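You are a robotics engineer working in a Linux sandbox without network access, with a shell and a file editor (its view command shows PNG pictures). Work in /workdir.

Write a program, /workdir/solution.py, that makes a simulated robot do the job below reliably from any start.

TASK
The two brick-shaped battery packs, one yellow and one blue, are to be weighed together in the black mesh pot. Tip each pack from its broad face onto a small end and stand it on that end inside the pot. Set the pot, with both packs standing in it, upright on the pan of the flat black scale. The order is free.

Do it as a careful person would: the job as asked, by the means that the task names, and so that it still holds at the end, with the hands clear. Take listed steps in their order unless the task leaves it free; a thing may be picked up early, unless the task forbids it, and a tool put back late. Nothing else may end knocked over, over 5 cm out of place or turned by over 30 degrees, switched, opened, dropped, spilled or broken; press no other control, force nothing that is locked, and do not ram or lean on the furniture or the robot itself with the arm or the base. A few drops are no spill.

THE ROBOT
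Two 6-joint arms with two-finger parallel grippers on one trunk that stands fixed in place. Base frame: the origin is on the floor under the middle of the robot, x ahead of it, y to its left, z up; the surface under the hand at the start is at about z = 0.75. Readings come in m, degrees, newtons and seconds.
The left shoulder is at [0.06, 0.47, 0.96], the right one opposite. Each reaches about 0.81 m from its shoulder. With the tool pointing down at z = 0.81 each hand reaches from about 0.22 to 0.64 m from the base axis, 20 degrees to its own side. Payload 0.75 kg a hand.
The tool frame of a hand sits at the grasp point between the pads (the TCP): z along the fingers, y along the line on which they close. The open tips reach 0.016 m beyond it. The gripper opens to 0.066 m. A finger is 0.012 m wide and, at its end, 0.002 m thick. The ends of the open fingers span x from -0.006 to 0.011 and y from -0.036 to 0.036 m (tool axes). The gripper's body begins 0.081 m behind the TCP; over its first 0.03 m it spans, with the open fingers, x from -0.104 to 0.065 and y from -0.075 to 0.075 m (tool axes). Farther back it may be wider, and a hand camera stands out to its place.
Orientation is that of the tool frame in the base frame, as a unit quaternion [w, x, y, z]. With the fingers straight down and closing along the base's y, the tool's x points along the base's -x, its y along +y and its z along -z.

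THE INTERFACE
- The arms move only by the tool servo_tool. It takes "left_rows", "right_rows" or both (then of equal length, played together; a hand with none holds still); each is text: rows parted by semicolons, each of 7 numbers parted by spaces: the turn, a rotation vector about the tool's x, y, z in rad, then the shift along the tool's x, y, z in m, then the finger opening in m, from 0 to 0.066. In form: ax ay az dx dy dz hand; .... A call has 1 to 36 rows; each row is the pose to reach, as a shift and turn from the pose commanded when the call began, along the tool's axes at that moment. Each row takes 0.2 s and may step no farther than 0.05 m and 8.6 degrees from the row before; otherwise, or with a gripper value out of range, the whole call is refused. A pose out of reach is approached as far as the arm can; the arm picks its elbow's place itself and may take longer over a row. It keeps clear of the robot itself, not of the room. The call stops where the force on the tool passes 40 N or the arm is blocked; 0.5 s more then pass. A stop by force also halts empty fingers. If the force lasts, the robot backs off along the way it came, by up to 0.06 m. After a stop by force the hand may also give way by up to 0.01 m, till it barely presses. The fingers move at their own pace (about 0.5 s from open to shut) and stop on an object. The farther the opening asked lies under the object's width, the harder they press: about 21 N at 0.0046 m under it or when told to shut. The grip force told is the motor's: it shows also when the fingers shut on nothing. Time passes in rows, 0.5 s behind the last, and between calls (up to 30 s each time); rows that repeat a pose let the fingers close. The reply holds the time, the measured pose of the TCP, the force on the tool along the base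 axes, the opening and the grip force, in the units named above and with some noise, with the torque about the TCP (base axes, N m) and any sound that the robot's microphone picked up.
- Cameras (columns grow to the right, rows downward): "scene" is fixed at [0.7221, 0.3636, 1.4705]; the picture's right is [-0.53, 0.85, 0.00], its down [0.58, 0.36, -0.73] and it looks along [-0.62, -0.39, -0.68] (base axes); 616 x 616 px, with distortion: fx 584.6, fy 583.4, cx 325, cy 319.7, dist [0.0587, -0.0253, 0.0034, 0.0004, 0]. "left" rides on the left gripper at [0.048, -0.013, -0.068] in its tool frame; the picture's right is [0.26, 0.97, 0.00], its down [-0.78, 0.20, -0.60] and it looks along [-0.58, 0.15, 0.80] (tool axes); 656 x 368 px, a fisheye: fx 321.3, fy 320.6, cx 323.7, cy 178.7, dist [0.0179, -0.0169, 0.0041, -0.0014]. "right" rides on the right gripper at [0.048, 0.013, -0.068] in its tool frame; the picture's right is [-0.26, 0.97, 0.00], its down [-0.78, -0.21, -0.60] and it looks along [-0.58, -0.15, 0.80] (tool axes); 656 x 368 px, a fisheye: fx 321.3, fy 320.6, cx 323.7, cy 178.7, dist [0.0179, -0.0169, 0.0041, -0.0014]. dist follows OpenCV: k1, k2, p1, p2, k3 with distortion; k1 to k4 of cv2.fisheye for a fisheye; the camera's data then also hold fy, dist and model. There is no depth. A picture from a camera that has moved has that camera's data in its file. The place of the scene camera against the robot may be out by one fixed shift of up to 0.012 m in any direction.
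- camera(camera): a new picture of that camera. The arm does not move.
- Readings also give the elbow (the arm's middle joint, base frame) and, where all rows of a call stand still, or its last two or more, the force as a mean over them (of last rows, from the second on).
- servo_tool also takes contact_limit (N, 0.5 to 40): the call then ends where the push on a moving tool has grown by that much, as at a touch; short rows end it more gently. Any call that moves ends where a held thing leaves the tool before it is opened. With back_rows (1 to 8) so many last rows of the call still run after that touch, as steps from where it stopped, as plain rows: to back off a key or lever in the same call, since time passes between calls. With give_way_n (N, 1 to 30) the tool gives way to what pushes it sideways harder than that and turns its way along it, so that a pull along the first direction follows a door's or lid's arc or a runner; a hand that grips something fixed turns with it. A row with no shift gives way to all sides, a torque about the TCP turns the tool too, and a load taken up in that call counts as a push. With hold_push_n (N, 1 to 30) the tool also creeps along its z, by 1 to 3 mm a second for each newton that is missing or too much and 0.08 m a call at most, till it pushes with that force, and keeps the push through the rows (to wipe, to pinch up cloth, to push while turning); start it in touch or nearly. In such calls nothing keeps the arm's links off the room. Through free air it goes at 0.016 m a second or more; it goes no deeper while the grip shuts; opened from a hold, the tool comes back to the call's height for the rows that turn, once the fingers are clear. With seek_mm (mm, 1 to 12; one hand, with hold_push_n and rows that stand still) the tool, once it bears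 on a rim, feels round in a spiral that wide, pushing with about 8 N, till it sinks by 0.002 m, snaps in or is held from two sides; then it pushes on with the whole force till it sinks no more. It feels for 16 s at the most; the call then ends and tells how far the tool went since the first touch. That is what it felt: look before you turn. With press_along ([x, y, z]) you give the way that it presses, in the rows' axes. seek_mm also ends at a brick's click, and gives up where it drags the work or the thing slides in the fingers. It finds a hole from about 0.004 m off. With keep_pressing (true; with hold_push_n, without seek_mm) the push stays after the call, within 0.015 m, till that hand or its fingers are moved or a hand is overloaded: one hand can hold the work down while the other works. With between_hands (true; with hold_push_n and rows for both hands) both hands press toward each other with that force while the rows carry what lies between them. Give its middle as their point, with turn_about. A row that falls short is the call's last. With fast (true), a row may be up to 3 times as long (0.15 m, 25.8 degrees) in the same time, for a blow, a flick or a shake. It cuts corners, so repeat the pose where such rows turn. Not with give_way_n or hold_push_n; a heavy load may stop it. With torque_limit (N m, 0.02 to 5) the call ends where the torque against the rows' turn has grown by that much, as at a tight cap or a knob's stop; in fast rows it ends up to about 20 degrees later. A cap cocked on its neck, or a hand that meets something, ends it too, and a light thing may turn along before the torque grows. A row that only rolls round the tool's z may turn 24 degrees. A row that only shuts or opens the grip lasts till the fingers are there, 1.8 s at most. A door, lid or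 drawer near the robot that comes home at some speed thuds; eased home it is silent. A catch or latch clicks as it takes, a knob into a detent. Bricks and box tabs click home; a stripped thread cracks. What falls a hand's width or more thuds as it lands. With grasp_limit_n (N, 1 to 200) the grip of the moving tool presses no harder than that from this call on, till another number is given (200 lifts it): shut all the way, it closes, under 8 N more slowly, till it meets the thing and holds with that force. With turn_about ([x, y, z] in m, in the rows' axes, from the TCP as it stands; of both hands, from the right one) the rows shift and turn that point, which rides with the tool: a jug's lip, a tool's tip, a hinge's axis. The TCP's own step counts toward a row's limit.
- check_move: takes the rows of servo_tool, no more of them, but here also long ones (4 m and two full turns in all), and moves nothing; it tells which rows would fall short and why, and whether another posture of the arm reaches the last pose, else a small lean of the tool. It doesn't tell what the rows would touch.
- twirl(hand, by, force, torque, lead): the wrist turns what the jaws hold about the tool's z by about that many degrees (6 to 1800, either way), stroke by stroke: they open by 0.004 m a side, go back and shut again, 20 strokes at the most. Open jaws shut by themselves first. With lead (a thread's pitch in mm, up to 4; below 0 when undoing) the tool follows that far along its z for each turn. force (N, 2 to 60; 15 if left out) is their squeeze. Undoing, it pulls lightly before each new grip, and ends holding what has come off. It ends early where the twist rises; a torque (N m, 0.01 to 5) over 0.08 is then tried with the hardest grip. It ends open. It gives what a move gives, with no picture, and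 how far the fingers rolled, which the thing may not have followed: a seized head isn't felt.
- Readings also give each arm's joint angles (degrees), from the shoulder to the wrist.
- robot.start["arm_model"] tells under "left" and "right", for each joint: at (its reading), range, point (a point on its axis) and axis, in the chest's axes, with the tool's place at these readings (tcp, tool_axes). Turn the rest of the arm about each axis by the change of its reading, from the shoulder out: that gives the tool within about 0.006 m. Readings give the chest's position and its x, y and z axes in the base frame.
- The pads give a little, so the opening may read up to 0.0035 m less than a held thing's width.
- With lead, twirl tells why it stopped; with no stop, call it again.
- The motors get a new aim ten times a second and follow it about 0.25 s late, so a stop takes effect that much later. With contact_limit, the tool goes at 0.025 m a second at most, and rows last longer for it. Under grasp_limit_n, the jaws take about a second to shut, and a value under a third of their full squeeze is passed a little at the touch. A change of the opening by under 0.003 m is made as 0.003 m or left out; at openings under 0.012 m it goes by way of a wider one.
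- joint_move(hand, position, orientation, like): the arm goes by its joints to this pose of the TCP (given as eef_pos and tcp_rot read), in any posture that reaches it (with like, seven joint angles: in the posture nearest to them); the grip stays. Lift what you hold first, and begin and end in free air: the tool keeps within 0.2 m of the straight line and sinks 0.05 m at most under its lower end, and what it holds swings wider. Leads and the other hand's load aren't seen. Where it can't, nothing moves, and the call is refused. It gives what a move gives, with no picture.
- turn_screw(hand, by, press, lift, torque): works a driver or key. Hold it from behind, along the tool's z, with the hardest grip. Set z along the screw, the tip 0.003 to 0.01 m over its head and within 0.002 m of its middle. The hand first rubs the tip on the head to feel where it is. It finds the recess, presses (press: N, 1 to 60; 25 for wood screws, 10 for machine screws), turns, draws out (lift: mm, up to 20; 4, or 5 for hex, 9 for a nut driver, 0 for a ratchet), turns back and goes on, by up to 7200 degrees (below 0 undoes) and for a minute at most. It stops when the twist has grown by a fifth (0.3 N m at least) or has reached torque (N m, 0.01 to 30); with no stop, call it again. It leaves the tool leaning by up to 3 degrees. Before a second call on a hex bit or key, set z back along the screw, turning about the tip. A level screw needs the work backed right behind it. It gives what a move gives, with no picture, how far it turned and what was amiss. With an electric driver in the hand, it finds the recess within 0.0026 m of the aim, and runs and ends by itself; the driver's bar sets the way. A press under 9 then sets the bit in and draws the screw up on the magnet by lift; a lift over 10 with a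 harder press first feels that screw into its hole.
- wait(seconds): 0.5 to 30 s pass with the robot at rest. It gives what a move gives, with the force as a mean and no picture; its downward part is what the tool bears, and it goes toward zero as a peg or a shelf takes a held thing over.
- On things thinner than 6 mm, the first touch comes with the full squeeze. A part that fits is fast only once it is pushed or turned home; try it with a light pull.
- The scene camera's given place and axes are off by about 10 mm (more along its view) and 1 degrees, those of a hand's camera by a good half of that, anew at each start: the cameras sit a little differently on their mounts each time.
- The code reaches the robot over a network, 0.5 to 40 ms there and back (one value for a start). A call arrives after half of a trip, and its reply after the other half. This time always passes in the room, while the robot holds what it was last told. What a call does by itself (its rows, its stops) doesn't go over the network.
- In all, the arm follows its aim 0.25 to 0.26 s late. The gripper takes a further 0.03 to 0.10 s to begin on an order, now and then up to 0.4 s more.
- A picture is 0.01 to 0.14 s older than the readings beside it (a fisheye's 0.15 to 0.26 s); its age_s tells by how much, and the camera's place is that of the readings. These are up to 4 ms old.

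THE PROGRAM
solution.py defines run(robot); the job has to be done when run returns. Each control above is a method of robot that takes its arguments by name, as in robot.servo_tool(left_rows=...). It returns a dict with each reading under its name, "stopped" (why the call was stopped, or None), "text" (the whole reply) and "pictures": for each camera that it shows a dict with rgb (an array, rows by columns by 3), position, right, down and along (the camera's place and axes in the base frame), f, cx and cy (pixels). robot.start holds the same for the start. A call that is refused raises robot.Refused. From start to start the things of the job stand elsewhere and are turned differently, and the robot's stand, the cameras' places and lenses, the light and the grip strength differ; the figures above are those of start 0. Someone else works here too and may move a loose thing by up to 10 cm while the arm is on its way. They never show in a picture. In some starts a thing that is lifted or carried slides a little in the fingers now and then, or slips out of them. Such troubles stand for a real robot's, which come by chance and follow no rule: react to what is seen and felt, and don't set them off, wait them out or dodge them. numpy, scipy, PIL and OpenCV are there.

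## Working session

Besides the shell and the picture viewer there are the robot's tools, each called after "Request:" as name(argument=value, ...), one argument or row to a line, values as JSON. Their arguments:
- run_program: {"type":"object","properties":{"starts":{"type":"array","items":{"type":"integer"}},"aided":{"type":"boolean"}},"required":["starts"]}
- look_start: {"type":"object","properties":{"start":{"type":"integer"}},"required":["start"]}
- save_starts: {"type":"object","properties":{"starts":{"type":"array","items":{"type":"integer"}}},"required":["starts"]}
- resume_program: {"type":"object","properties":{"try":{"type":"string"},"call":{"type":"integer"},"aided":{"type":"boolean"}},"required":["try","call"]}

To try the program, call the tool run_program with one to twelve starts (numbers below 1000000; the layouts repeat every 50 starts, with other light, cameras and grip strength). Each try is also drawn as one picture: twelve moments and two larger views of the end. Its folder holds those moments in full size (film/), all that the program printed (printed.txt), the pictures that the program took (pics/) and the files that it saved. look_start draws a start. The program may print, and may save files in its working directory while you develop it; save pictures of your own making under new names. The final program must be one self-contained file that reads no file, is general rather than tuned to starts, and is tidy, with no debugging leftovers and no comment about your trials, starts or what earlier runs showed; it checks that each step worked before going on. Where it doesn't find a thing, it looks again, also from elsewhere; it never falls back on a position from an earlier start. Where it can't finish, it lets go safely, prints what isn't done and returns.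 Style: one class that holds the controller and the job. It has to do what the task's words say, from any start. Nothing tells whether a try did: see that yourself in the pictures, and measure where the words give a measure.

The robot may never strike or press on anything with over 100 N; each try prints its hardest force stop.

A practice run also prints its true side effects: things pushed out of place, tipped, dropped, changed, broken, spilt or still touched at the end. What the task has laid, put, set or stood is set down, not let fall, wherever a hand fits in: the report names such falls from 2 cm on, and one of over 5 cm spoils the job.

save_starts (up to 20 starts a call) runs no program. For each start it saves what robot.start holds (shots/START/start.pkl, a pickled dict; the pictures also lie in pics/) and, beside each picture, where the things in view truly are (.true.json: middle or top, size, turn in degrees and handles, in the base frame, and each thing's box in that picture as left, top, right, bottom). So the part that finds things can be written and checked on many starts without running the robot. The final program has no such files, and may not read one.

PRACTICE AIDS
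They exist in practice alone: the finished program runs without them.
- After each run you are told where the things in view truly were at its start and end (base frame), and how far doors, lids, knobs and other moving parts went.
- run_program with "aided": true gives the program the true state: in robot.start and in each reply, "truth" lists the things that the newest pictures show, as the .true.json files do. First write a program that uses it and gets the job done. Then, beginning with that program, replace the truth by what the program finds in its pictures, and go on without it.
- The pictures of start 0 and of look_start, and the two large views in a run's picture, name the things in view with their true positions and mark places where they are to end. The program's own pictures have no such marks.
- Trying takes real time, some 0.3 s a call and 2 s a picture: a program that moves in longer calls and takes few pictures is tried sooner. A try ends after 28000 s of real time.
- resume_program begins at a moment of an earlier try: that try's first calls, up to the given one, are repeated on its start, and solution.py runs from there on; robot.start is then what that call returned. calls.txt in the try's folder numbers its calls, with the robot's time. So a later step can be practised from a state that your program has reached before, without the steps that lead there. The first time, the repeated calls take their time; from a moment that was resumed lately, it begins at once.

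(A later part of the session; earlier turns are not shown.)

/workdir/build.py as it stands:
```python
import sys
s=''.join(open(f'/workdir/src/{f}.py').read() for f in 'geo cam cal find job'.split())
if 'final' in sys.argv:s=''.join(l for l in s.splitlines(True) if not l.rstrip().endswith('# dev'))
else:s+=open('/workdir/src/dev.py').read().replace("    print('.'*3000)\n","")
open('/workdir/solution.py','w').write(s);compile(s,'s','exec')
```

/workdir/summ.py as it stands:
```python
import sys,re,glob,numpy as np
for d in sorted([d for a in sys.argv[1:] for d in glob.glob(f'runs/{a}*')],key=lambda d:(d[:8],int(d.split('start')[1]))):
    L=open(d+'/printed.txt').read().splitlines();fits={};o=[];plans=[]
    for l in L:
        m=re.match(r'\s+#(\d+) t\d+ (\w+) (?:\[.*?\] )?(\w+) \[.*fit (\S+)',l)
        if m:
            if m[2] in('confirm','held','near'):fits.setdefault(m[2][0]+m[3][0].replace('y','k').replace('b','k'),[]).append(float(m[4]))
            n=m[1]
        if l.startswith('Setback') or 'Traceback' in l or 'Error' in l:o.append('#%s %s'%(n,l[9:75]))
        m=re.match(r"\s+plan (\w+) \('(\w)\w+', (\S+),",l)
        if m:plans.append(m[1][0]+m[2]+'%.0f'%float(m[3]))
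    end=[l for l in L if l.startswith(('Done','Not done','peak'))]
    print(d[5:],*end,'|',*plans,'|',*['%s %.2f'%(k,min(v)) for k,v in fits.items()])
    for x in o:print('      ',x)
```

```bash
cd /workdir && ls runs/032_start43 runs/032_start43/film | head -40; ls runs/032_start43/pics | wc -l; grep -n -i "force\|left the tool" runs/032_start43/calls.txt | cut -c1-250 | head; sed -n '1,3p' runs/032_start43/calls.txt | cut -c1-300; cat runs/032_start43/printed.txt
```

```text
runs/032_start43:
calls.txt
film
film.png
pics
printed.txt
solution.py

runs/032_start43/film:
00_0s.png
01_27s.png
02_63s.png
03_88s.png
04_111s.png
05_170s.png
06_217s.png
07_261s.png
08_319s.png
09_383s.png
10_474s.png
11_527s.png
202
1 3.8 s servo_tool
2 3.8 s camera
3 3.9 s camera
Setback: stopped in row 6 (right hand): the held thing left the tool; the commanded pose is now the measured one
Setback: stopped in row 2 (right hand): the force on the tool passed its limit at 47 N (the readings are from after the stop); the commanded pose is now the measured one
Setback: the pot isn't where it was
Done.
```

View /workdir/runs/032_start43/film.png

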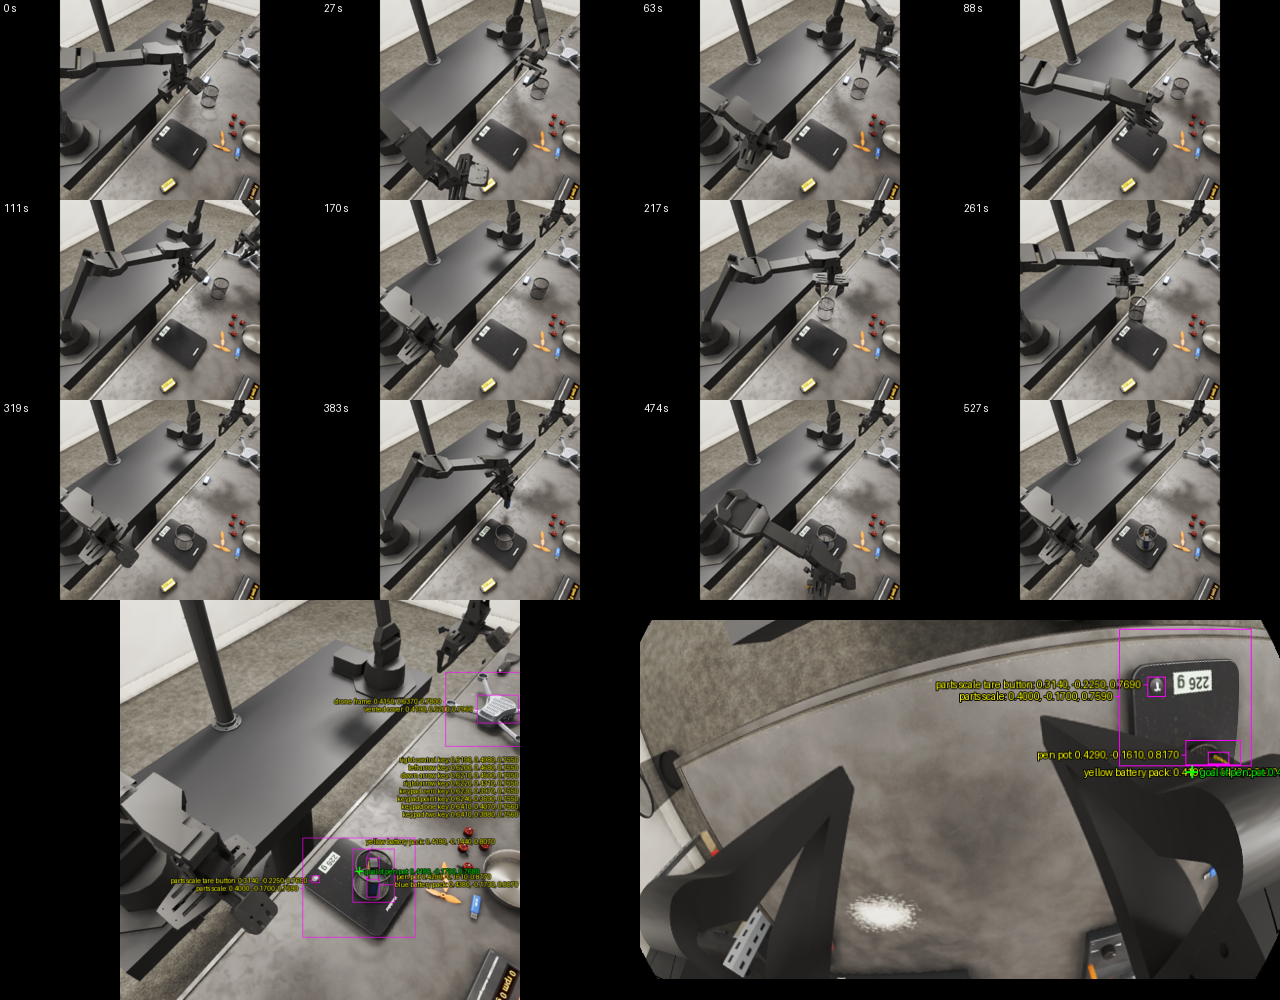

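```bash
cd /workdir && sed -n '85,150p' runs/032_start43/calls.txt | tr '\n' ';'; echo; ls runs/032_start43/pics | grep png | sed -n '55,80p' | tr '\n' ' '; cat mont.py
```

```text
85 170.3 s servo_tool;86 174.9 s servo_tool;87 174.9 s camera;88 177.8 s servo_tool;89 177.9 s camera;90 180.3 s servo_tool;91 181.2 s servo_tool;92 182.6 s servo_tool;93 185.5 s servo_tool;94 185.6 s camera;95 190.9 s servo_tool;96 191.0 s camera;97 193.3 s servo_tool;98 195.2 s servo_tool;99 196.6 s servo_tool;100 198.1 s servo_tool;101 200.5 s servo_tool;102 204.3 s servo_tool;103 204.3 s camera;104 210.5 s servo_tool;105 217.0 s servo_tool;106 217.0 s camera;107 219.9 s servo_tool;108 219.9 s camera;109 222.4 s servo_tool;110 223.3 s servo_tool;111 224.6 s servo_tool;112 227.6 s servo_tool;113 227.6 s camera;114 230.4 s servo_tool;115 231.7 s servo_tool;116 233.3 s servo_tool;117 235.6 s servo_tool;118 239.0 s servo_tool;119 239.0 s camera;120 247.8 s servo_tool;121 249.6 s servo_tool;122 249.6 s camera;123 252.7 s servo_tool;124 252.7 s camera;125 255.3 s servo_tool;126 256.3 s servo_tool;127 257.1 s servo_tool;128 258.6 s servo_tool;129 261.0 s servo_tool;130 264.1 s servo_tool;131 264.2 s camera;132 268.1 s servo_tool;133 268.2 s camera;134 271.5 s servo_tool;135 271.6 s camera;136 280.2 s servo_tool;137 281.4 s servo_tool;138 281.4 s camera;139 284.6 s servo_tool;140 284.6 s camera;141 287.5 s servo_tool;142 288.4 s servo_tool;143 289.8 s servo_tool;144 292.7 s servo_tool;145 292.7 s camera;146 297.8 s servo_tool;147 297.9 s camera;148 299.9 s servo_tool;149 300.9 s servo_tool;150 302.8 s servo_tool;
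092_right.png 095_left.png 096_right.png 098_left.png 099_right.png 103_left.png 105_left.png 111_left.png 114_left.png 122_left.png 126_right.png 128_right.png 133_right.png 140_right.png 144_right.png 146_right.png 154_right.png 156_right.png 158_right.png 162_right.png 164_right.png 169_right.png 172_right.png 180_right.png 184_left.png 186_left.png import sys,glob
from PIL import Image, ImageDraw
def mont(files,out,cols=3,scale=1.0):
    ims=[Image.open(f).convert('RGB') for f in files]
    w=int(max(i.width for i in ims)*scale);h=int(max(i.height for i in ims)*scale)
    W=Image.new('RGB',(w*cols,h*((len(ims)+cols-1)//cols)))
    for k,(i,f) in enumerate(zip(ims,files)):
        i=i.resize((int(i.width*scale),int(i.height*scale)),Image.LANCZOS)
        ImageDraw.Draw(i).text((4,4),'/'.join(f.split('/')[-3::2]),fill=(0,255,0))
        W.paste(i,(w*(k%cols),h*(k//cols)))
    W.save(out)
if __name__=='__main__':
    mont(sys.argv[4:],sys.argv[1],int(sys.argv[2]),float(sys.argv[3]))
```

```bash
cd /workdir && P=runs/032_start43/pics; python mont.py m.png 3 0.8 $P/111_left.png $P/114_left.png $P/122_left.png $P/126_right.png $P/128_right.png $P/133_right.png $P/140_right.png $P/144_right.png $P/146_right.png $P/154_right.png $P/156_right.png $P/158_right.png; python mont.py m1.png 2 1 runs/032_start43/film/06_217s.png runs/032_start43/film/07_261s.png
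```

```text
(no output)
```

View /workdir/m.png

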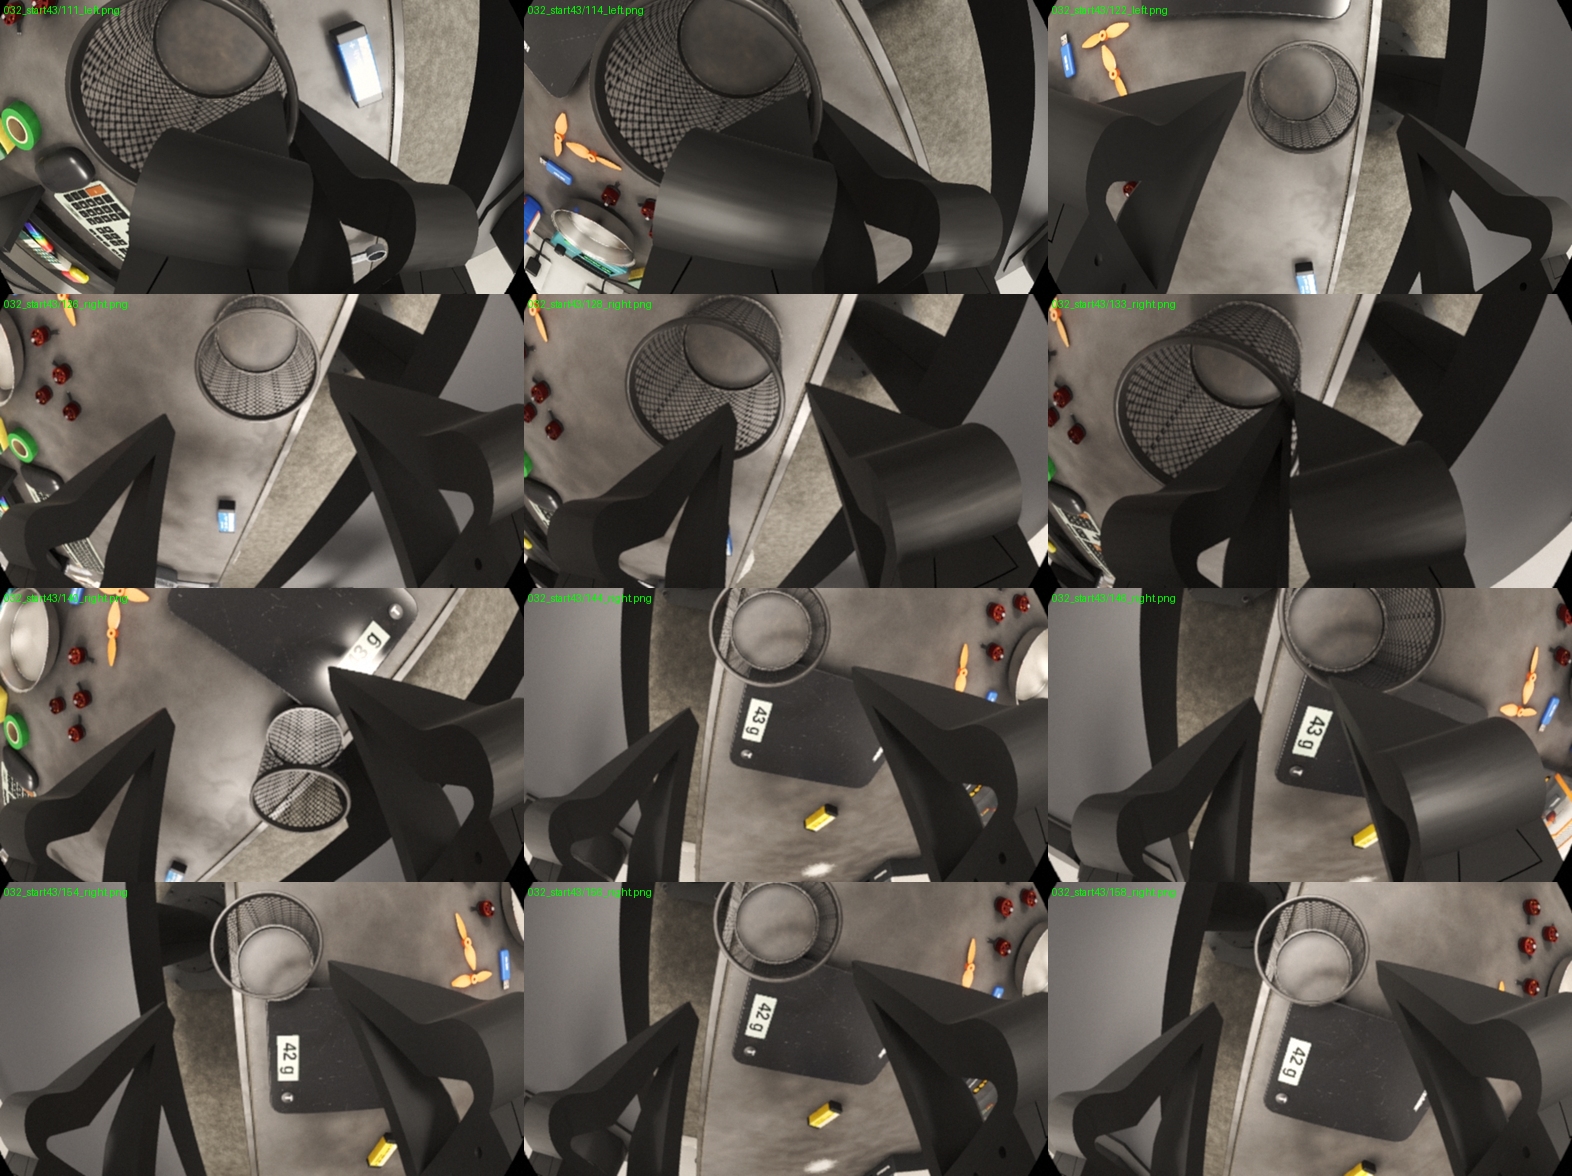

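View /workdir/m1.png

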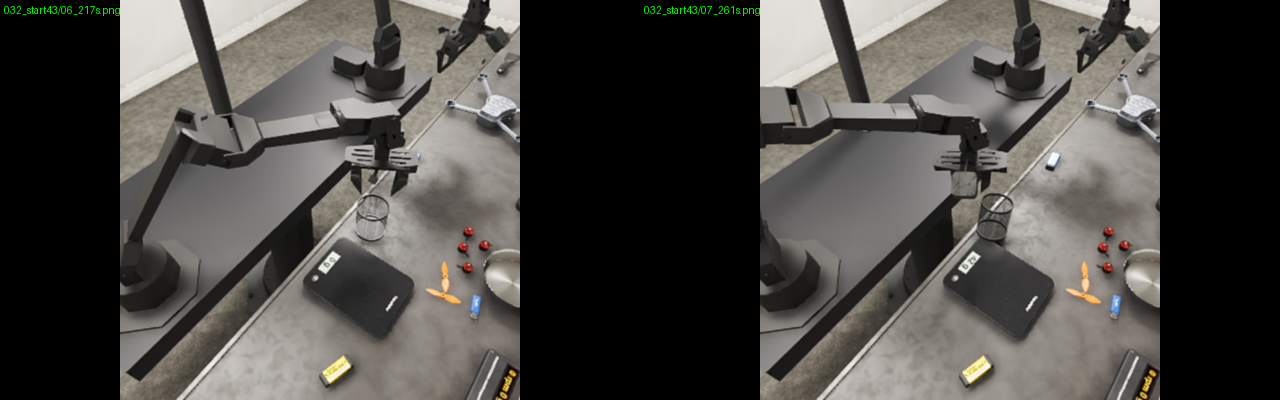

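```bash
cd /workdir && python build.py
```

```text
(no output)
```

Request:
run_program(
  starts=[43],
  aided=true,
)

```text
start 43: the program ran to its end; ended at 432 s after 220 calls; force stops 0; side effects: none; picture: runs/033_start43/film.png
truly, at the start (base frame, m): yellow battery pack middle [0.474, -0.356, 0.76], turned 72.0 degrees; pen pot top [0.389, 0.133, 0.754], turned -82.0 degrees; blue battery pack middle [0.302, 0.271, 0.76], turned -79.0 degrees; pen pot middle [0.389, 0.133, 0.799], turned -82.0 degrees; parts scale pan top [0.418, -0.17, 0.768], turned -90.0 degrees; parts scale tare button middle [0.314, -0.225, 0.769], slid to -0.0 (shut 0.0, open 0.002); parts scale middle [0.4, -0.17, 0.759], turned -90.0 degrees; orange propeller middle [0.555, -0.025, 0.753], turned -62.0 degrees; orange propeller middle [0.573, -0.073, 0.753], turned 13.0 degrees; brushless motor middle [0.581, 0.024, 0.762], turned -170.0 degrees; brushless motor middle [0.562, 0.069, 0.762], turned -25.0 degrees; usb stick middle [0.643, -0.055, 0.754], turned -75.0 degrees; brushless motor middle [0.549, 0.118, 0.762], turned -70.0 degrees; brushless motor middle [0.599, 0.116, 0.762], turned 60.0 degrees
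truly, at the end (base frame, m): yellow battery pack middle [0.437, -0.18, 0.807], turned -7.0 degrees; blue battery pack middle [0.412, -0.151, 0.807], turned -7.0 degrees; pen pot middle [0.425, -0.165, 0.817], turned -118.0 degrees; parts scale pan top [0.418, -0.17, 0.768], turned -90.0 degrees; vented cover middle [0.419, 0.62, 0.796], turned -90.0 degrees; parts scale tare button middle [0.314, -0.225, 0.769], slid to -0.0 (shut 0.0, open 0.002); drone frame middle [0.415, 0.637, 0.78], turned -90.0 degrees; parts scale middle [0.4, -0.17, 0.759], turned -90.0 degrees; down arrow key middle [0.621, 0.45, 0.755], slid to -0.0 (shut 0.0, open 0.001); left arrow key middle [0.62, 0.468, 0.755], slid to -0.0 (shut 0.0, open 0.001); right arrow key middle [0.622, 0.431, 0.755], slid to -0.0 (shut 0.0, open 0.001); right control key middle [0.619, 0.498, 0.755], slid to -0.0 (shut 0.0, open 0.001); keypad zero key middle [0.623, 0.397, 0.755], slid to -0.0 (shut 0.0, open 0.001); keypad point key middle [0.624, 0.369, 0.755], slid to -0.0 (shut 0.0, open 0.001); keypad one key middle [0.641, 0.407, 0.756], slid to -0.0 (shut 0.0, open 0.001); keypad two key middle [0.641, 0.388, 0.756], slid to -0.0 (shut 0.0, open 0.001)
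truly, parts that move: parts scale tare button slides from 0 (shut) to 2 (open) mm: -0 at the start, -0 to -0 on the way, -0 at the end; keypad point key slides from 0 (shut) to 1 (open) mm: -0 at the start, -0 to -0 on the way, -0 at the end; keypad enter key slides from 0 (shut) to 1 (open) mm: -0 at the start, -0 to -0 on the way, -0 at the end; mouse menu button slides from 0 (shut) to 1 (open) mm: -0 at the start, -0 to -0 on the way, -0 at the end; throttle dial turns from 0 (shut) to 180 (open) degrees: 0 at the start, 0 to 0 on the way, 0 at the end; printer door turns from 0 (shut) to 115 (open) degrees: 0 at the start, 0 to 0 on the way, 0 at the end; keypad zero key slides from 0 (shut) to 1 (open) mm: -0 at the start, -0 to -0 on the way, -0 at the end; right arrow key slides from 0 (shut) to 1 (open) mm: -0 at the start, -0 to -0 on the way, -0 at the end
                                                                                                                                                                                                                                                                                                                                                                                                                                                                                                                                                                                                                                                                                                                                                                                                                                                                                                                                                                                                                                                                                                                                                                                                                                                                                                                                                                                                                                                                                                                                                                              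                                                                                                                                                                                                                                                                                                                                                                                                                                                                                                                                                                                                                                                                                                                                                                                                                                                                                                                                                                                                                    .
```

```bash
cd /workdir && python summ.py 033; python e15.py 033; grep -v "^ *$" runs/033_start43/printed.txt | sed -n '10,52p' | cut -c1-170; cat e15.py; for r in 0{18..31}; do python e15.py $r 2>/dev/null; done > /tmp/all15.txt; wc -l /tmp/all15.txt; grep -o '\*\*[a-zA-Z]* row[0-9]*\( LATE\)\?' /tmp/all15.txt | sed 's/ row[0-9]*//' | sort | uniq -c
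```

```text
033_start43 Done. peak MB 387 | pr5 pl2 pr1 bl2 br0 yr1 yr0 | cp 0.16 hp 0.61 cs 0.69 ck 0.59 hk 0.63
       #89 the pot isn't where it was
033_start43 pP(-4,-1,-1) pP(1,8,-1) bT bT bI bI yT yT yI yI
   plan pot ('right', 4.93, array([ 0.42, -0.18,  0.77]), 300, 40)
   plan pot ('left', 1.58, array([ 0.34, -0.02,  0.75]), 40, 0)
  #87 t175 confirm pot [396 128 749] up 2 fit 0.71 err [ 7.9 -4.8 -0.7] tilt 0
      TRUE 89 pen [343  54 799] moved [-46 -79   0] tilt 0
  #89 t178 confirm pot [415 115 752] up 2 fit 0.17 err [72.6 61.2  2.4] tilt 0
  #89 t178 find [0.26] pot [228 209 754] up 2 fit 0.26 err [-114.9  155.     4.3] tilt 0
Setback: the pot isn't where it was
  #93 t186 confirm pot [386 116 749] up 2 fit 0.16 err [43.4 63.  -0.8] tilt 0
  #93 t186 find [0.69] pot [347  48 749] up 2 fit 0.69 err [ 4.9 -5.  -0.2] tilt 0
   plan pot ('right', 0.89, array([ 0.42, -0.18,  0.77]), 60, 10)
  #96 t197 confirm pot [349  48 748] up 2 fit 0.68 err [ 6.8 -5.6 -1. ] tilt 0
  #98 t200 confirm pot [349  48 750] up 2 fit 0.65 err [ 6.6 -5.9  0.1] tilt 0
   home [-0.2  0.6  1.6] [0.2 0.2 0.1]
   gripped 0.004
      TRUE 102 pen [342  55 837] moved [-1  1 38] tilt 0
  #102 t207 nominal pot [347  45 786] up 2 fit 0.00 err [ 5.7 -9.3 -1.6] tilt 0
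   slide pot [-3.57 -1.28 -0.87] [ 0.42 -0.87  0.06] 0.61 [0.43]
  #102 t207 held pot [349  49 788] up 2 fit 0.61 err [ 7.2 -5.6  0.1] tilt 0
   depth 0.023
      TRUE 104 pen [ 417 -168  829] moved [  75 -223   -8] tilt 1
  #104 t212 nominal pot [ 421 -175  789] up 2 fit 0.00 err [ 4.7 -8.   9.4] tilt 1
   slide pot [1.48 1.05 8.38] [-0.02 -1.35  0.04] 0.64 [0.48]
  #104 t212 held pot [ 421 -174  780] up 2 fit 0.64 err [ 3.9 -7.1  0.9] tilt 1
   depth 0.0145
   home [1.2 1.5 1.6] [-0.9 -0.5 -0.3] [ 0.1 -0.2 -0.1]
   set 0.002 [-1.39 -1.79 -0.87] 0.004
      TRUE 112 pen [ 420 -169  817] moved [  3  -1 -12] tilt 0
  #112 t226 confirm pot [ 422 -176  770] up 2 fit 0.68 err [ 2.8 -7.1  2.5] tilt 0
  #112 t226 confirm scale [ 404 -176  769] up 2 fit 0.74 err [ 4.5 -6.7  1.3] tilt 0
   plan blue ('left', 1.67, array([0.33, 0.  , 0.75]), 220, 60)
  #115 t236 confirm blue [312 267 758] up 2 fit 0.71 err [10.6 -3.6 -1.1] tilt 0
  #117 t238 confirm blue [312 267 758] up 2 fit 0.71 err [11.  -3.6 -1.2] tilt 0
   home [-1.3  2.3 -0.4] [-0.6  1.5  0. ] [2.  0.3 0.3] [-0.7  2.6 -0.8] [ 0.1 -0.   0.2]
   gripped 0.025
      TRUE 125 blue [303 271 801] moved [ 1  0 41] tilt 1
  #125 t249 nominal blue [313 267 800] up 2 fit 0.00 err [10.1 -3.4 -0.9] tilt 1
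   slide blue [-0.24  0.89  1.26] [ 0.47  0.14 -0.36] 0.63 [0.57]
  #125 t249 held blue [313 268 798] up 2 fit 0.63 err [10.8 -2.8 -2.1] tilt 1
   depth 0.014
      TRUE 127 blue [323   5 808] moved [  20 -266    7] tilt 93
  #127 t256 nominal blue [329  -1 809] up 0 fit 0.00 err [ 6.7 -6.6  1.1] tilt 93
   slide blue [-0.21  0.16  2.63] [-0.34 -1.1  -0.31] 0.69 [0.41]
  #127 t256 held blue [327  -3 807] up 0 fit 0.69 err [ 4.8 -8.4 -0.1] tilt 93
import re,glob,sys
for d in sorted(d for a in sys.argv[1:] for d in glob.glob(f'runs/{a}*')):
    L=open(d+'/printed.txt').read().splitlines();o=[];plan=''
    for i,l in enumerate(L):
        m=re.match(r"\s+plan (\w+) \('(\w)\w+', \S+, array\(.*\), -?\d+, (-?\d+)\)",l)
        if m:plan=m[1][0]+('P' if m[1]=='pot' else 'T' if int(m[3])>40 else 'I');first=True
        m=re.match(r'\s+slide \w+ \[(.*?)\] \[(.*?)\] (\S+)',l)
        if m:
            s=[float(x) for x in m[1].split()];r=[float(x) for x in m[2].split()]
            o.append('%s(%.0f,%.0f,%.0f)'%(plan,s[0],s[2],r[1]) if (abs(s[2])>3.5 or abs(s[0])>3.5 or float(m[3])<.45) else plan)
        m=re.match(r'Setback: stopped in row (\d+).*left the tool',l)
        if m:o.append('**%s row%s%s**'%(plan,m[1],'' if 'gripped' in L[i-2] else ' LATE'))
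        if 'slipped' in l:o.append('**%s slipped**'%plan)
    print(d[5:],*o)
92 /tmp/all15.txt
     18 **bI
      3 **bI LATE
      8 **bT
      5 **yI
      1 **yI LATE
      2 **yT
```

Request:
run_program(
  starts=[90,91,92,93,94,95,96,97,98,99,213,214],
  aided=true,
)

```text
start 90: the program ran to its end; ended at 385 s after 192 calls; force stops 0; side effects: none; picture: runs/034_start90/film.png
truly, at the start (base frame, m): yellow battery pack middle [0.416, -0.298, 0.76], turned -34.0 degrees; pen pot top [0.362, 0.006, 0.754], turned 57.0 degrees; blue battery pack middle [0.445, 0.186, 0.76], turned 107.0 degrees; pen pot middle [0.362, 0.006, 0.799], turned 57.0 degrees; parts scale pan top [0.368, -0.17, 0.768], turned -90.0 degrees; parts scale middle [0.35, -0.17, 0.759], turned -90.0 degrees; parts scale tare button middle [0.264, -0.225, 0.769], slid to -0.0 (shut 0.0, open 0.002); orange propeller middle [0.523, -0.073, 0.753], turned 13.0 degrees; orange propeller middle [0.505, -0.025, 0.753], turned -62.0 degrees; usb stick middle [0.593, -0.055, 0.754], turned -75.0 degrees; brushless motor middle [0.531, 0.024, 0.762], turned -170.0 degrees; brushless motor middle [0.499, 0.118, 0.762], turned -70.0 degrees; brushless motor middle [0.512, 0.069, 0.762], turned -25.0 degrees; throttle dial middle [0.682, -0.276, 0.787], turned to 0.0 degrees (shut 0.0, open 180.0); brushless motor middle [0.549, 0.116, 0.762], turned 60.0 degrees; alcohol spray trigger middle [0.754, -0.065, 0.93], turned to -0.0 degrees (shut 0.0, open 20.0)
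truly, at the end (base frame, m): yellow battery pack middle [0.387, -0.178, 0.807], turned 133.0 degrees; pen pot top [0.37, -0.167, 0.772], turned 39.0 degrees; blue battery pack middle [0.357, -0.156, 0.807], turned -47.0 degrees; pen pot middle [0.37, -0.167, 0.817], turned 39.0 degrees; parts scale pan top [0.368, -0.17, 0.768], turned -90.0 degrees; parts scale tare button middle [0.264, -0.225, 0.769], slid to -0.0 (shut 0.0, open 0.002); parts scale middle [0.35, -0.17, 0.759], turned -90.0 degrees; brushless motor middle [0.499, 0.118, 0.762], turned -70.0 degrees
truly, parts that move: parts scale tare button slides from 0 (shut) to 2 (open) mm: -0 at the start, -0 to -0 on the way, -0 at the end; throttle dial turns from 0 (shut) to 180 (open) degrees: 0 at the start, 0 to 0 on the way, 0 at the end; alcohol spray trigger turns from 0 (shut) to 20 (open) degrees: -0 at the start, -0 to -0 on the way, -0 at the end; keypad enter key slides from 0 (shut) to 1 (open) mm: -0 at the start, -0 to -0 on the way, -0 at the end; keypad point key slides from 0 (shut) to 1 (open) mm: -0 at the start, -0 to -0 on the way, -0 at the end; mouse menu button slides from 0 (shut) to 1 (open) mm: -0 at the start, -0 to -0 on the way, -0 at the end; mouse main button slides from 0 (shut) to 1 (open) mm: -0 at the start, -0 to -0 on the way, -0 at the end; printer door turns from 0 (shut) to 115 (open) degrees: 0 at the start, 0 to 0 on the way, 0 at the end
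                                                                                                                                                                                                                                                                                                                                                                                                                                                                                                                                                                                                                                                                                                                                                                                                                                                                                                                                                                                                                                                                                                                                                                                                                                                                                                                                                                                                                                                                                                                                                                                                                                                                                                                                                                                                                                                                                                                                                                                                                                                                                                                                                                                                                                                                                                                                                                                                                                                                                                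                                                                                                  .

start 91: the program ran to its end; ended at 429 s after 209 calls; force stops 0; side effects: none; picture: runs/034_start91/film.png
truly, at the start (base frame, m): yellow battery pack middle [0.396, -0.264, 0.76], turned -67.0 degrees; pen pot top [0.272, 0.148, 0.754], turned 46.0 degrees; blue battery pack middle [0.334, 0.417, 0.76], turned 134.0 degrees; pen pot middle [0.272, 0.148, 0.799], turned 46.0 degrees; parts scale pan top [0.368, -0.07, 0.768], turned -90.0 degrees; parts scale middle [0.35, -0.07, 0.759], turned -90.0 degrees; parts scale tare button middle [0.264, -0.125, 0.769], slid to -0.0 (shut 0.0, open 0.002); orange propeller middle [0.523, 0.027, 0.753], turned 13.0 degrees; orange propeller middle [0.505, 0.075, 0.753], turned -62.0 degrees; brushless motor middle [0.499, 0.218, 0.762], turned -70.0 degrees; brushless motor middle [0.512, 0.169, 0.762], turned -25.0 degrees; brushless motor middle [0.549, 0.216, 0.762], turned 60.0 degrees; brushless motor middle [0.531, 0.124, 0.762], turned -170.0 degrees; usb stick middle [0.593, 0.045, 0.754], turned -75.0 degrees; wireless mouse middle [0.614, 0.407, 0.765], turned -87.0 degrees; insulating tape middle [0.632, 0.325, 0.759], turned -90.0 degrees
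truly, at the end (base frame, m): yellow battery pack middle [0.381, -0.082, 0.807], turned 151.0 degrees; pen pot top [0.366, -0.07, 0.772], turned 35.0 degrees; blue battery pack middle [0.352, -0.06, 0.807], turned -29.0 degrees; pen pot middle [0.366, -0.07, 0.817], turned 35.0 degrees; parts scale pan top [0.368, -0.07, 0.768], turned -90.0 degrees; vented cover middle [0.369, 0.72, 0.796], turned -90.0 degrees; drone frame middle [0.365, 0.737, 0.78], turned -90.0 degrees; keypad point key middle [0.574, 0.469, 0.755], slid to -0.0 (shut 0.0, open 0.001); keypad zero key middle [0.573, 0.497, 0.755], slid to -0.0 (shut 0.0, open 0.001); brushless motor middle [0.499, 0.218, 0.762], turned -70.0 degrees; keypad enter key middle [0.584, 0.451, 0.756], slid to -0.0 (shut 0.0, open 0.001); parts scale tare button middle [0.264, -0.125, 0.769], slid to -0.0 (shut 0.0, open 0.002); keypad three key middle [0.592, 0.47, 0.756], slid to -0.0 (shut 0.0, open 0.001); keypad two key middle [0.592, 0.489, 0.756], slid to -0.0 (shut 0.0, open 0.001); keypad one key middle [0.591, 0.507, 0.756], slid to -0.0 (shut 0.0, open 0.001); wireless mouse middle [0.614, 0.407, 0.765], turned -87.0 degrees
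truly, parts that move: parts scale tare button slides from 0 (shut) to 2 (open) mm: -0 at the start, -0 to -0 on the way, -0 at the end; printer door turns from 0 (shut) to 115 (open) degrees: 0 at the start, 0 to 0 on the way, 0 at the end; throttle dial turns from 0 (shut) to 180 (open) degrees: 0 at the start, 0 to 0 on the way, 0 at the end; alcohol spray trigger turns from 0 (shut) to 20 (open) degrees: -0 at the start, -0 to -0 on the way, -0 at the end; keypad point key slides from 0 (shut) to 1 (open) mm: -0 at the start, -0 to -0 on the way, -0 at the end; keypad enter key slides from 0 (shut) to 1 (open) mm: -0 at the start, -0 to -0 on the way, -0 at the end; keypad zero key slides from 0 (shut) to 1 (open) mm: -0 at the start, -0 to -0 on the way, -0 at the end; keypad three key slides from 0 (shut) to 1 (open) mm: -0 at the start, -0 to -0 on the way, -0 at the end
                                                                                                                                                                                                                                                                                                                                                                                                                                                                                                                                                                                                                                                                                                                                                                                                                                                                                                                                                                                                                                                                                                                                                                                                                                                                                                                                                                                                                                                                                                                                                                    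                                                                                                                                                                                                                                                                                                                                                                                                                                                                                                                                                                                                                                                                                                                                                                                                                                                                                                                                                                                                                              .

start 92: the program ran to its end; ended at 389 s after 200 calls; force stops 0; side effects: none; picture: runs/034_start92/film.png
truly, at the start (base frame, m): yellow battery pack middle [0.502, -0.288, 0.76], turned -102.0 degrees; pen pot top [0.345, 0.106, 0.754], turned 45.0 degrees; blue battery pack middle [0.473, 0.198, 0.76], turned 0.0 degrees; pen pot middle [0.345, 0.106, 0.799], turned 45.0 degrees; parts scale pan top [0.418, -0.12, 0.768], turned -90.0 degrees; parts scale tare button middle [0.314, -0.175, 0.769], slid to -0.0 (shut 0.0, open 0.002); parts scale middle [0.4, -0.12, 0.759], turned -90.0 degrees; brushless motor middle [0.548, 0.168, 0.762], turned -70.0 degrees; brushless motor middle [0.562, 0.119, 0.762], turned -25.0 degrees; orange propeller middle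 [0.555, 0.025, 0.753], turned -62.0 degrees; brushless motor middle [0.581, 0.074, 0.762], turned -170.0 degrees; brushless motor middle [0.599, 0.166, 0.762], turned 60.0 degrees; orange propeller middle [0.573, -0.023, 0.753], turned 13.0 degrees; usb stick middle [0.643, -0.005, 0.754], turned -75.0 degrees; steel parts dish middle [0.688, 0.1, 0.771], turned -90.0 degrees; insulating tape middle [0.682, 0.275, 0.759], turned -90.0 degrees
truly, at the end (base frame, m): yellow battery pack middle [0.434, -0.124, 0.807], turned 106.0 degrees; pen pot top [0.419, -0.115, 0.772], turned 4.0 degrees; blue battery pack middle [0.406, -0.102, 0.807], turned 106.0 degrees; pen pot middle [0.419, -0.115, 0.817], turned 4.0 degrees; parts scale pan top [0.418, -0.12, 0.768], turned -90.0 degrees; parts scale tare button middle [0.314, -0.175, 0.769], slid to -0.0 (shut 0.0, open 0.002); parts scale middle [0.4, -0.12, 0.759], turned -90.0 degrees; brushless motor middle [0.548, 0.168, 0.762], turned -70.0 degrees
truly, parts that move: parts scale tare button slides from 0 (shut) to 2 (open) mm: -0 at the start, -0 to -0 on the way, -0 at the end; keypad enter key slides from 0 (shut) to 1 (open) mm: -0 at the start, -0 to -0 on the way, -0 at the end; keypad point key slides from 0 (shut) to 1 (open) mm: -0 at the start, -0 to -0 on the way, -0 at the end; throttle dial turns from 0 (shut) to 180 (open) degrees: 0 at the start, 0 to 0 on the way, 0 at the end; printer door turns from 0 (shut) to 115 (open) degrees: 0 at the start, 0 to 0 on the way, 0 at the end; keypad zero key slides from 0 (shut) to 1 (open) mm: -0 at the start, -0 to -0 on the way, -0 at the end; keypad two key slides from 0 (shut) to 1 (open) mm: -0 at the start, -0 to -0 on the way, -0 at the end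; keypad five key slides from 0 (shut) to 1 (open) mm: -0 at the start, -0 to -0 on the way, -0 at the end
                                                                                                                                                                                                                                                                                                                                                                                                                                                                                                                                                                                                                                                                                                                                                                                                                                                                                                                                                                                                                                                                                                                                                                                                                                                                                                                                                                                                                                                                                                                                                                                                                                                                                                                                                                                                                                                                                                                                                                                                                                                                                                                                                                                                                                                                                                                                                                                     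                                                                                                                                                                                                             .

start 93: the program ran to its end; ended at 439 s after 221 calls; force stops 0; side effects: none; picture: runs/034_start93/film.png
truly, at the start (base frame, m): yellow battery pack middle [0.474, -0.356, 0.76], turned 72.0 degrees; pen pot top [0.389, 0.133, 0.754], turned -82.0 degrees; blue battery pack middle [0.302, 0.271, 0.76], turned -79.0 degrees; pen pot middle [0.389, 0.133, 0.799], turned -82.0 degrees; parts scale pan top [0.418, -0.17, 0.768], turned -90.0 degrees; parts scale middle [0.4, -0.17, 0.759], turned -90.0 degrees; parts scale tare button middle [0.314, -0.225, 0.769], slid to -0.0 (shut 0.0, open 0.002); orange propeller middle [0.555, -0.025, 0.753], turned -62.0 degrees; orange propeller middle [0.573, -0.073, 0.753], turned 13.0 degrees; brushless motor middle [0.548, 0.118, 0.762], turned -70.0 degrees; brushless motor middle [0.562, 0.069, 0.762], turned -25.0 degrees; brushless motor middle [0.581, 0.024, 0.762], turned -170.0 degrees; brushless motor middle [0.599, 0.116, 0.762], turned 60.0 degrees; usb stick middle [0.643, -0.055, 0.754], turned -75.0 degrees
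truly, at the end (base frame, m): yellow battery pack middle [0.441, -0.183, 0.807], turned 0.0 degrees; pen pot top [0.43, -0.169, 0.772], turned -125.0 degrees; blue battery pack middle [0.418, -0.151, 0.807], turned 0.0 degrees; pen pot middle [0.43, -0.169, 0.817], turned -125.0 degrees; vented cover middle [0.419, 0.621, 0.796], turned -90.0 degrees; parts scale tare button middle [0.314, -0.225, 0.769], slid to -0.0 (shut 0.0, open 0.002); drone frame middle [0.415, 0.637, 0.78], turned -90.0 degrees; parts scale middle [0.4, -0.17, 0.759], turned -90.0 degrees
truly, parts that move: parts scale tare button slides from 0 (shut) to 2 (open) mm: -0 at the start, -0 to -0 on the way, -0 at the end; keypad point key slides from 0 (shut) to 1 (open) mm: -0 at the start, -0 to -0 on the way, -0 at the end; keypad enter key slides from 0 (shut) to 1 (open) mm: -0 at the start, -0 to -0 on the way, -0 at the end; mouse menu button slides from 0 (shut) to 1 (open) mm: -0 at the start, -0 to -0 on the way, -0 at the end; throttle dial turns from 0 (shut) to 180 (open) degrees: 0 at the start, 0 to 0 on the way, 0 at the end; printer door turns from 0 (shut) to 115 (open) degrees: 0 at the start, 0 to 0 on the way, 0 at the end; keypad zero key slides from 0 (shut) to 1 (open) mm: -0 at the start, -0 to -0 on the way, -0 at the end; right arrow key slides from 0 (shut) to 1 (open) mm: -0 at the start, -0 to -0 on the way, -0 at the end
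                                                                                                                                                                                                                                                                                                                                                                                                                                                                                                                                                                                                                                                                                                                                                                                                                                                                                                                                                                                                                                                                                                                                                                                                                                                                                                                                                                                                                                                                                                                                                                                                                                                                                                                                                                                                                                                                                                                                                                                                                                                                                                                                                                                                                                                                                                                                                                                                                                                                                                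                                                                                                  .

start 94: the program ran to its end; ended at 420 s after 217 calls; force stops 0; side effects: none; picture: runs/034_start94/film.png
truly, at the start (base frame, m): yellow battery pack middle [0.465, -0.293, 0.76], turned 48.0 degrees; pen pot top [0.282, 0.181, 0.754], turned 162.0 degrees; blue battery pack middle [0.35, 0.346, 0.76], turned -15.0 degrees; pen pot middle [0.282, 0.181, 0.799], turned 162.0 degrees; parts scale pan top [0.368, -0.07, 0.768], turned -90.0 degrees; parts scale middle [0.35, -0.07, 0.759], turned -90.0 degrees; parts scale tare button middle [0.264, -0.125, 0.769], slid to -0.0 (shut 0.0, open 0.002); brushless motor middle [0.499, 0.218, 0.762], turned -70.0 degrees; brushless motor middle [0.512, 0.169, 0.762], turned -25.0 degrees; brushless motor middle [0.549, 0.216, 0.762], turned 60.0 degrees; orange propeller middle [0.523, 0.027, 0.753], turned 13.0 degrees; orange propeller middle [0.505, 0.075, 0.753], turned -62.0 degrees; brushless motor middle [0.531, 0.124, 0.762], turned -170.0 degrees; usb stick middle [0.593, 0.045, 0.754], turned -75.0 degrees; insulating tape middle [0.632, 0.325, 0.759], turned -90.0 degrees; steel parts dish middle [0.638, 0.15, 0.771], turned -90.0 degrees
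truly, at the end (base frame, m): yellow battery pack middle [0.378, -0.079, 0.807], turned -159.0 degrees; pen pot top [0.367, -0.065, 0.772], turned 84.0 degrees; blue battery pack middle [0.355, -0.053, 0.807], turned -159.0 degrees; pen pot middle [0.367, -0.065, 0.817], turned 84.0 degrees; parts scale pan top [0.368, -0.07, 0.768], turned -90.0 degrees; vented cover middle [0.369, 0.72, 0.796], turned -90.0 degrees; drone frame middle [0.365, 0.737, 0.78], turned -90.0 degrees; parts scale tare button middle [0.264, -0.125, 0.769], slid to -0.0 (shut 0.0, open 0.002); brushless motor middle [0.499, 0.218, 0.762], turned -70.0 degrees; wireless mouse middle [0.614, 0.407, 0.765], turned -87.0 degrees; brushless motor middle [0.512, 0.169, 0.762], turned -25.0 degrees; brushless motor middle [0.549, 0.216, 0.762], turned 60.0 degrees; insulating tape middle [0.632, 0.325, 0.759], turned -90.0 degrees; parts scale middle [0.35, -0.07, 0.759], turned -90.0 degrees; printer door middle [0.695, -0.572, 0.915], turned to 0.0 degrees (shut 0.0, open 115.0); pliers middle [0.583, -0.678, 0.758], turned -22.0 degrees
truly, parts that move: parts scale tare button slides from 0 (shut) to 2 (open) mm: -0 at the start, -0 to -0 on the way, -0 at the end; printer door turns from 0 (shut) to 115 (open) degrees: 0 at the start, 0 to 0 on the way, 0 at the end; throttle dial turns from 0 (shut) to 180 (open) degrees: 0 at the start, 0 to 0 on the way, 0 at the end; alcohol spray trigger turns from 0 (shut) to 20 (open) degrees: -0 at the start, -0 to -0 on the way, -0 at the end; keypad point key slides from 0 (shut) to 1 (open) mm: -0 at the start, -0 to -0 on the way, -0 at the end; keypad enter key slides from 0 (shut) to 1 (open) mm: -0 at the start, -0 to -0 on the way, -0 at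 the end; keypad zero key slides from 0 (shut) to 1 (open) mm: -0 at the start, -0 to -0 on the way, -0 at the end; keypad three key slides from 0 (shut) to 1 (open) mm: -0 at the start, -0 to -0 on the way, -0 at the end
                                                                                                                                                                                                                                                                                                                                                                                                                                                                                                                                                                                                                                                                                                                                                                                                                                                                                                                                                                                                                                                                                                                                                                                                                                                                                                                                                                                                                                                                                                                                                                                                                                                                                                                                                                                                                                                                                                                                                                                                                                                                                                                                                                                                                                                                  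                                                                                                                                                                                                                                                                                                                                .

start 95: the program ran to its end; ended at 490 s after 241 calls; force stops 0; side effects: none; picture: runs/034_start95/film.png
truly, at the start (base frame, m): yellow battery pack middle [0.395, -0.416, 0.76], turned -36.0 degrees; pen pot top [0.368, 0.051, 0.754], turned -53.0 degrees; blue battery pack middle [0.379, 0.242, 0.76], turned 28.0 degrees; pen pot middle [0.368, 0.051, 0.799], turned -53.0 degrees; parts scale pan top [0.368, -0.12, 0.768], turned -90.0 degrees; brushless motor middle [0.512, 0.119, 0.762], turned -25.0 degrees; brushless motor middle [0.499, 0.168, 0.762], turned -70.0 degrees; orange propeller middle [0.505, 0.025, 0.753], turned -62.0 degrees; brushless motor middle [0.531, 0.074, 0.762], turned -170.0 degrees; parts scale middle [0.35, -0.12, 0.759], turned -90.0 degrees; parts scale tare button middle [0.264, -0.175, 0.769], slid to -0.0 (shut 0.0, open 0.002); brushless motor middle [0.549, 0.166, 0.762], turned 60.0 degrees; orange propeller middle [0.523, -0.023, 0.753], turned 13.0 degrees; usb stick middle [0.593, -0.005, 0.754], turned -75.0 degrees; steel parts dish middle [0.638, 0.1, 0.771], turned -90.0 degrees; throttle dial middle [0.682, -0.226, 0.787], turned to 0.0 degrees (shut 0.0, open 180.0)
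truly, at the end (base frame, m): yellow battery pack middle [0.354, -0.107, 0.807], turned 30.0 degrees; pen pot top [0.368, -0.118, 0.772], turned -88.0 degrees; blue battery pack middle [0.382, -0.127, 0.807], turned -150.0 degrees; pen pot middle [0.368, -0.118, 0.817], turned -88.0 degrees; parts scale pan top [0.368, -0.12, 0.768], turned -90.0 degrees; parts scale tare button middle [0.264, -0.175, 0.769], slid to -0.0 (shut 0.0, open 0.002); keypad point key middle [0.574, 0.419, 0.755], slid to -0.0 (shut 0.0, open 0.001); keypad enter key middle [0.584, 0.401, 0.756], slid to -0.0 (shut 0.0, open 0.001); keypad three key middle [0.592, 0.42, 0.756], slid to -0.0 (shut 0.0, open 0.001); parts scale middle [0.35, -0.12, 0.759], turned -90.0 degrees; keypad six key middle [0.61, 0.421, 0.757], slid to -0.0 (shut 0.0, open 0.001); keypad plus key middle [0.611, 0.402, 0.757], slid to -0.0 (shut 0.0, open 0.001); wireless mouse middle [0.614, 0.357, 0.765], turned -87.0 degrees; brushless motor middle [0.499, 0.168, 0.762], turned -70.0 degrees; keypad minus key middle [0.629, 0.403, 0.758], slid to -0.0 (shut 0.0, open 0.001); mouse main button middle [0.639, 0.371, 0.768], slid to -0.0 (shut 0.0, open 0.001)
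truly, parts that move: parts scale tare button slides from 0 (shut) to 2 (open) mm: -0 at the start, -0 to -0 on the way, -0 at the end; throttle dial turns from 0 (shut) to 180 (open) degrees: 0 at the start, 0 to 0 on the way, 0 at the end; mouse menu button slides from 0 (shut) to 1 (open) mm: -0 at the start, -0 to -0 on the way, -0 at the end; keypad enter key slides from 0 (shut) to 1 (open) mm: -0 at the start, -0 to -0 on the way, -0 at the end; printer door turns from 0 (shut) to 115 (open) degrees: 0 at the start, 0 to 0 on the way, 0 at the end; keypad point key slides from 0 (shut) to 1 (open) mm: -0 at the start, -0 to -0 on the way, -0 at the end; keypad zero key slides from 0 (shut) to 1 (open) mm: -0 at the start, -0 to -0 on the way, -0 at the end; right arrow key slides from 0 (shut) to 1 (open) mm: -0 at the start, -0 to -0 on the way, -0 at the end
                                                                                                                                                                                                                                                                                                                                                                                                                                                                                                                                                                                                                                                                                                                                                                                                                                                                                                                                                                                                                                                                                                                                                                                                                                                                                                                                                                                                                                                                                                                                                                              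                                                                                                                                                                                                                                                                                                                                                                                                                                                                                                                                                                                                                                                                                                                                                                                                                                                                                                                                                                                                                    .

start 96: the program ran to its end; ended at 466 s after 244 calls; force stops 0; side effects: none; picture: runs/034_start96/film.png
truly, at the start (base frame, m): yellow battery pack middle [0.294, -0.36, 0.76], turned -122.0 degrees; pen pot top [0.33, 0.07, 0.754], turned 54.0 degrees; blue battery pack middle [0.334, 0.171, 0.76], turned -179.0 degrees; pen pot middle [0.33, 0.07, 0.799], turned 54.0 degrees; parts scale pan top [0.368, -0.12, 0.768], turned -90.0 degrees; brushless motor middle [0.512, 0.119, 0.762], turned -25.0 degrees; brushless motor middle [0.499, 0.168, 0.762], turned -70.0 degrees; parts scale middle [0.35, -0.12, 0.759], turned -90.0 degrees; orange propeller middle [0.505, 0.025, 0.753], turned -62.0 degrees; brushless motor middle [0.531, 0.074, 0.762], turned -170.0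 degrees; throttle dial middle [0.682, -0.226, 0.787], turned to 0.0 degrees (shut 0.0, open 180.0); parts scale tare button middle [0.264, -0.175, 0.769], slid to -0.0 (shut 0.0, open 0.002); brushless motor middle [0.549, 0.166, 0.762], turned 60.0 degrees; orange propeller middle [0.523, -0.023, 0.753], turned 13.0 degrees; usb stick middle [0.593, -0.005, 0.754], turned -75.0 degrees; steel parts dish middle [0.638, 0.1, 0.771], turned -90.0 degrees
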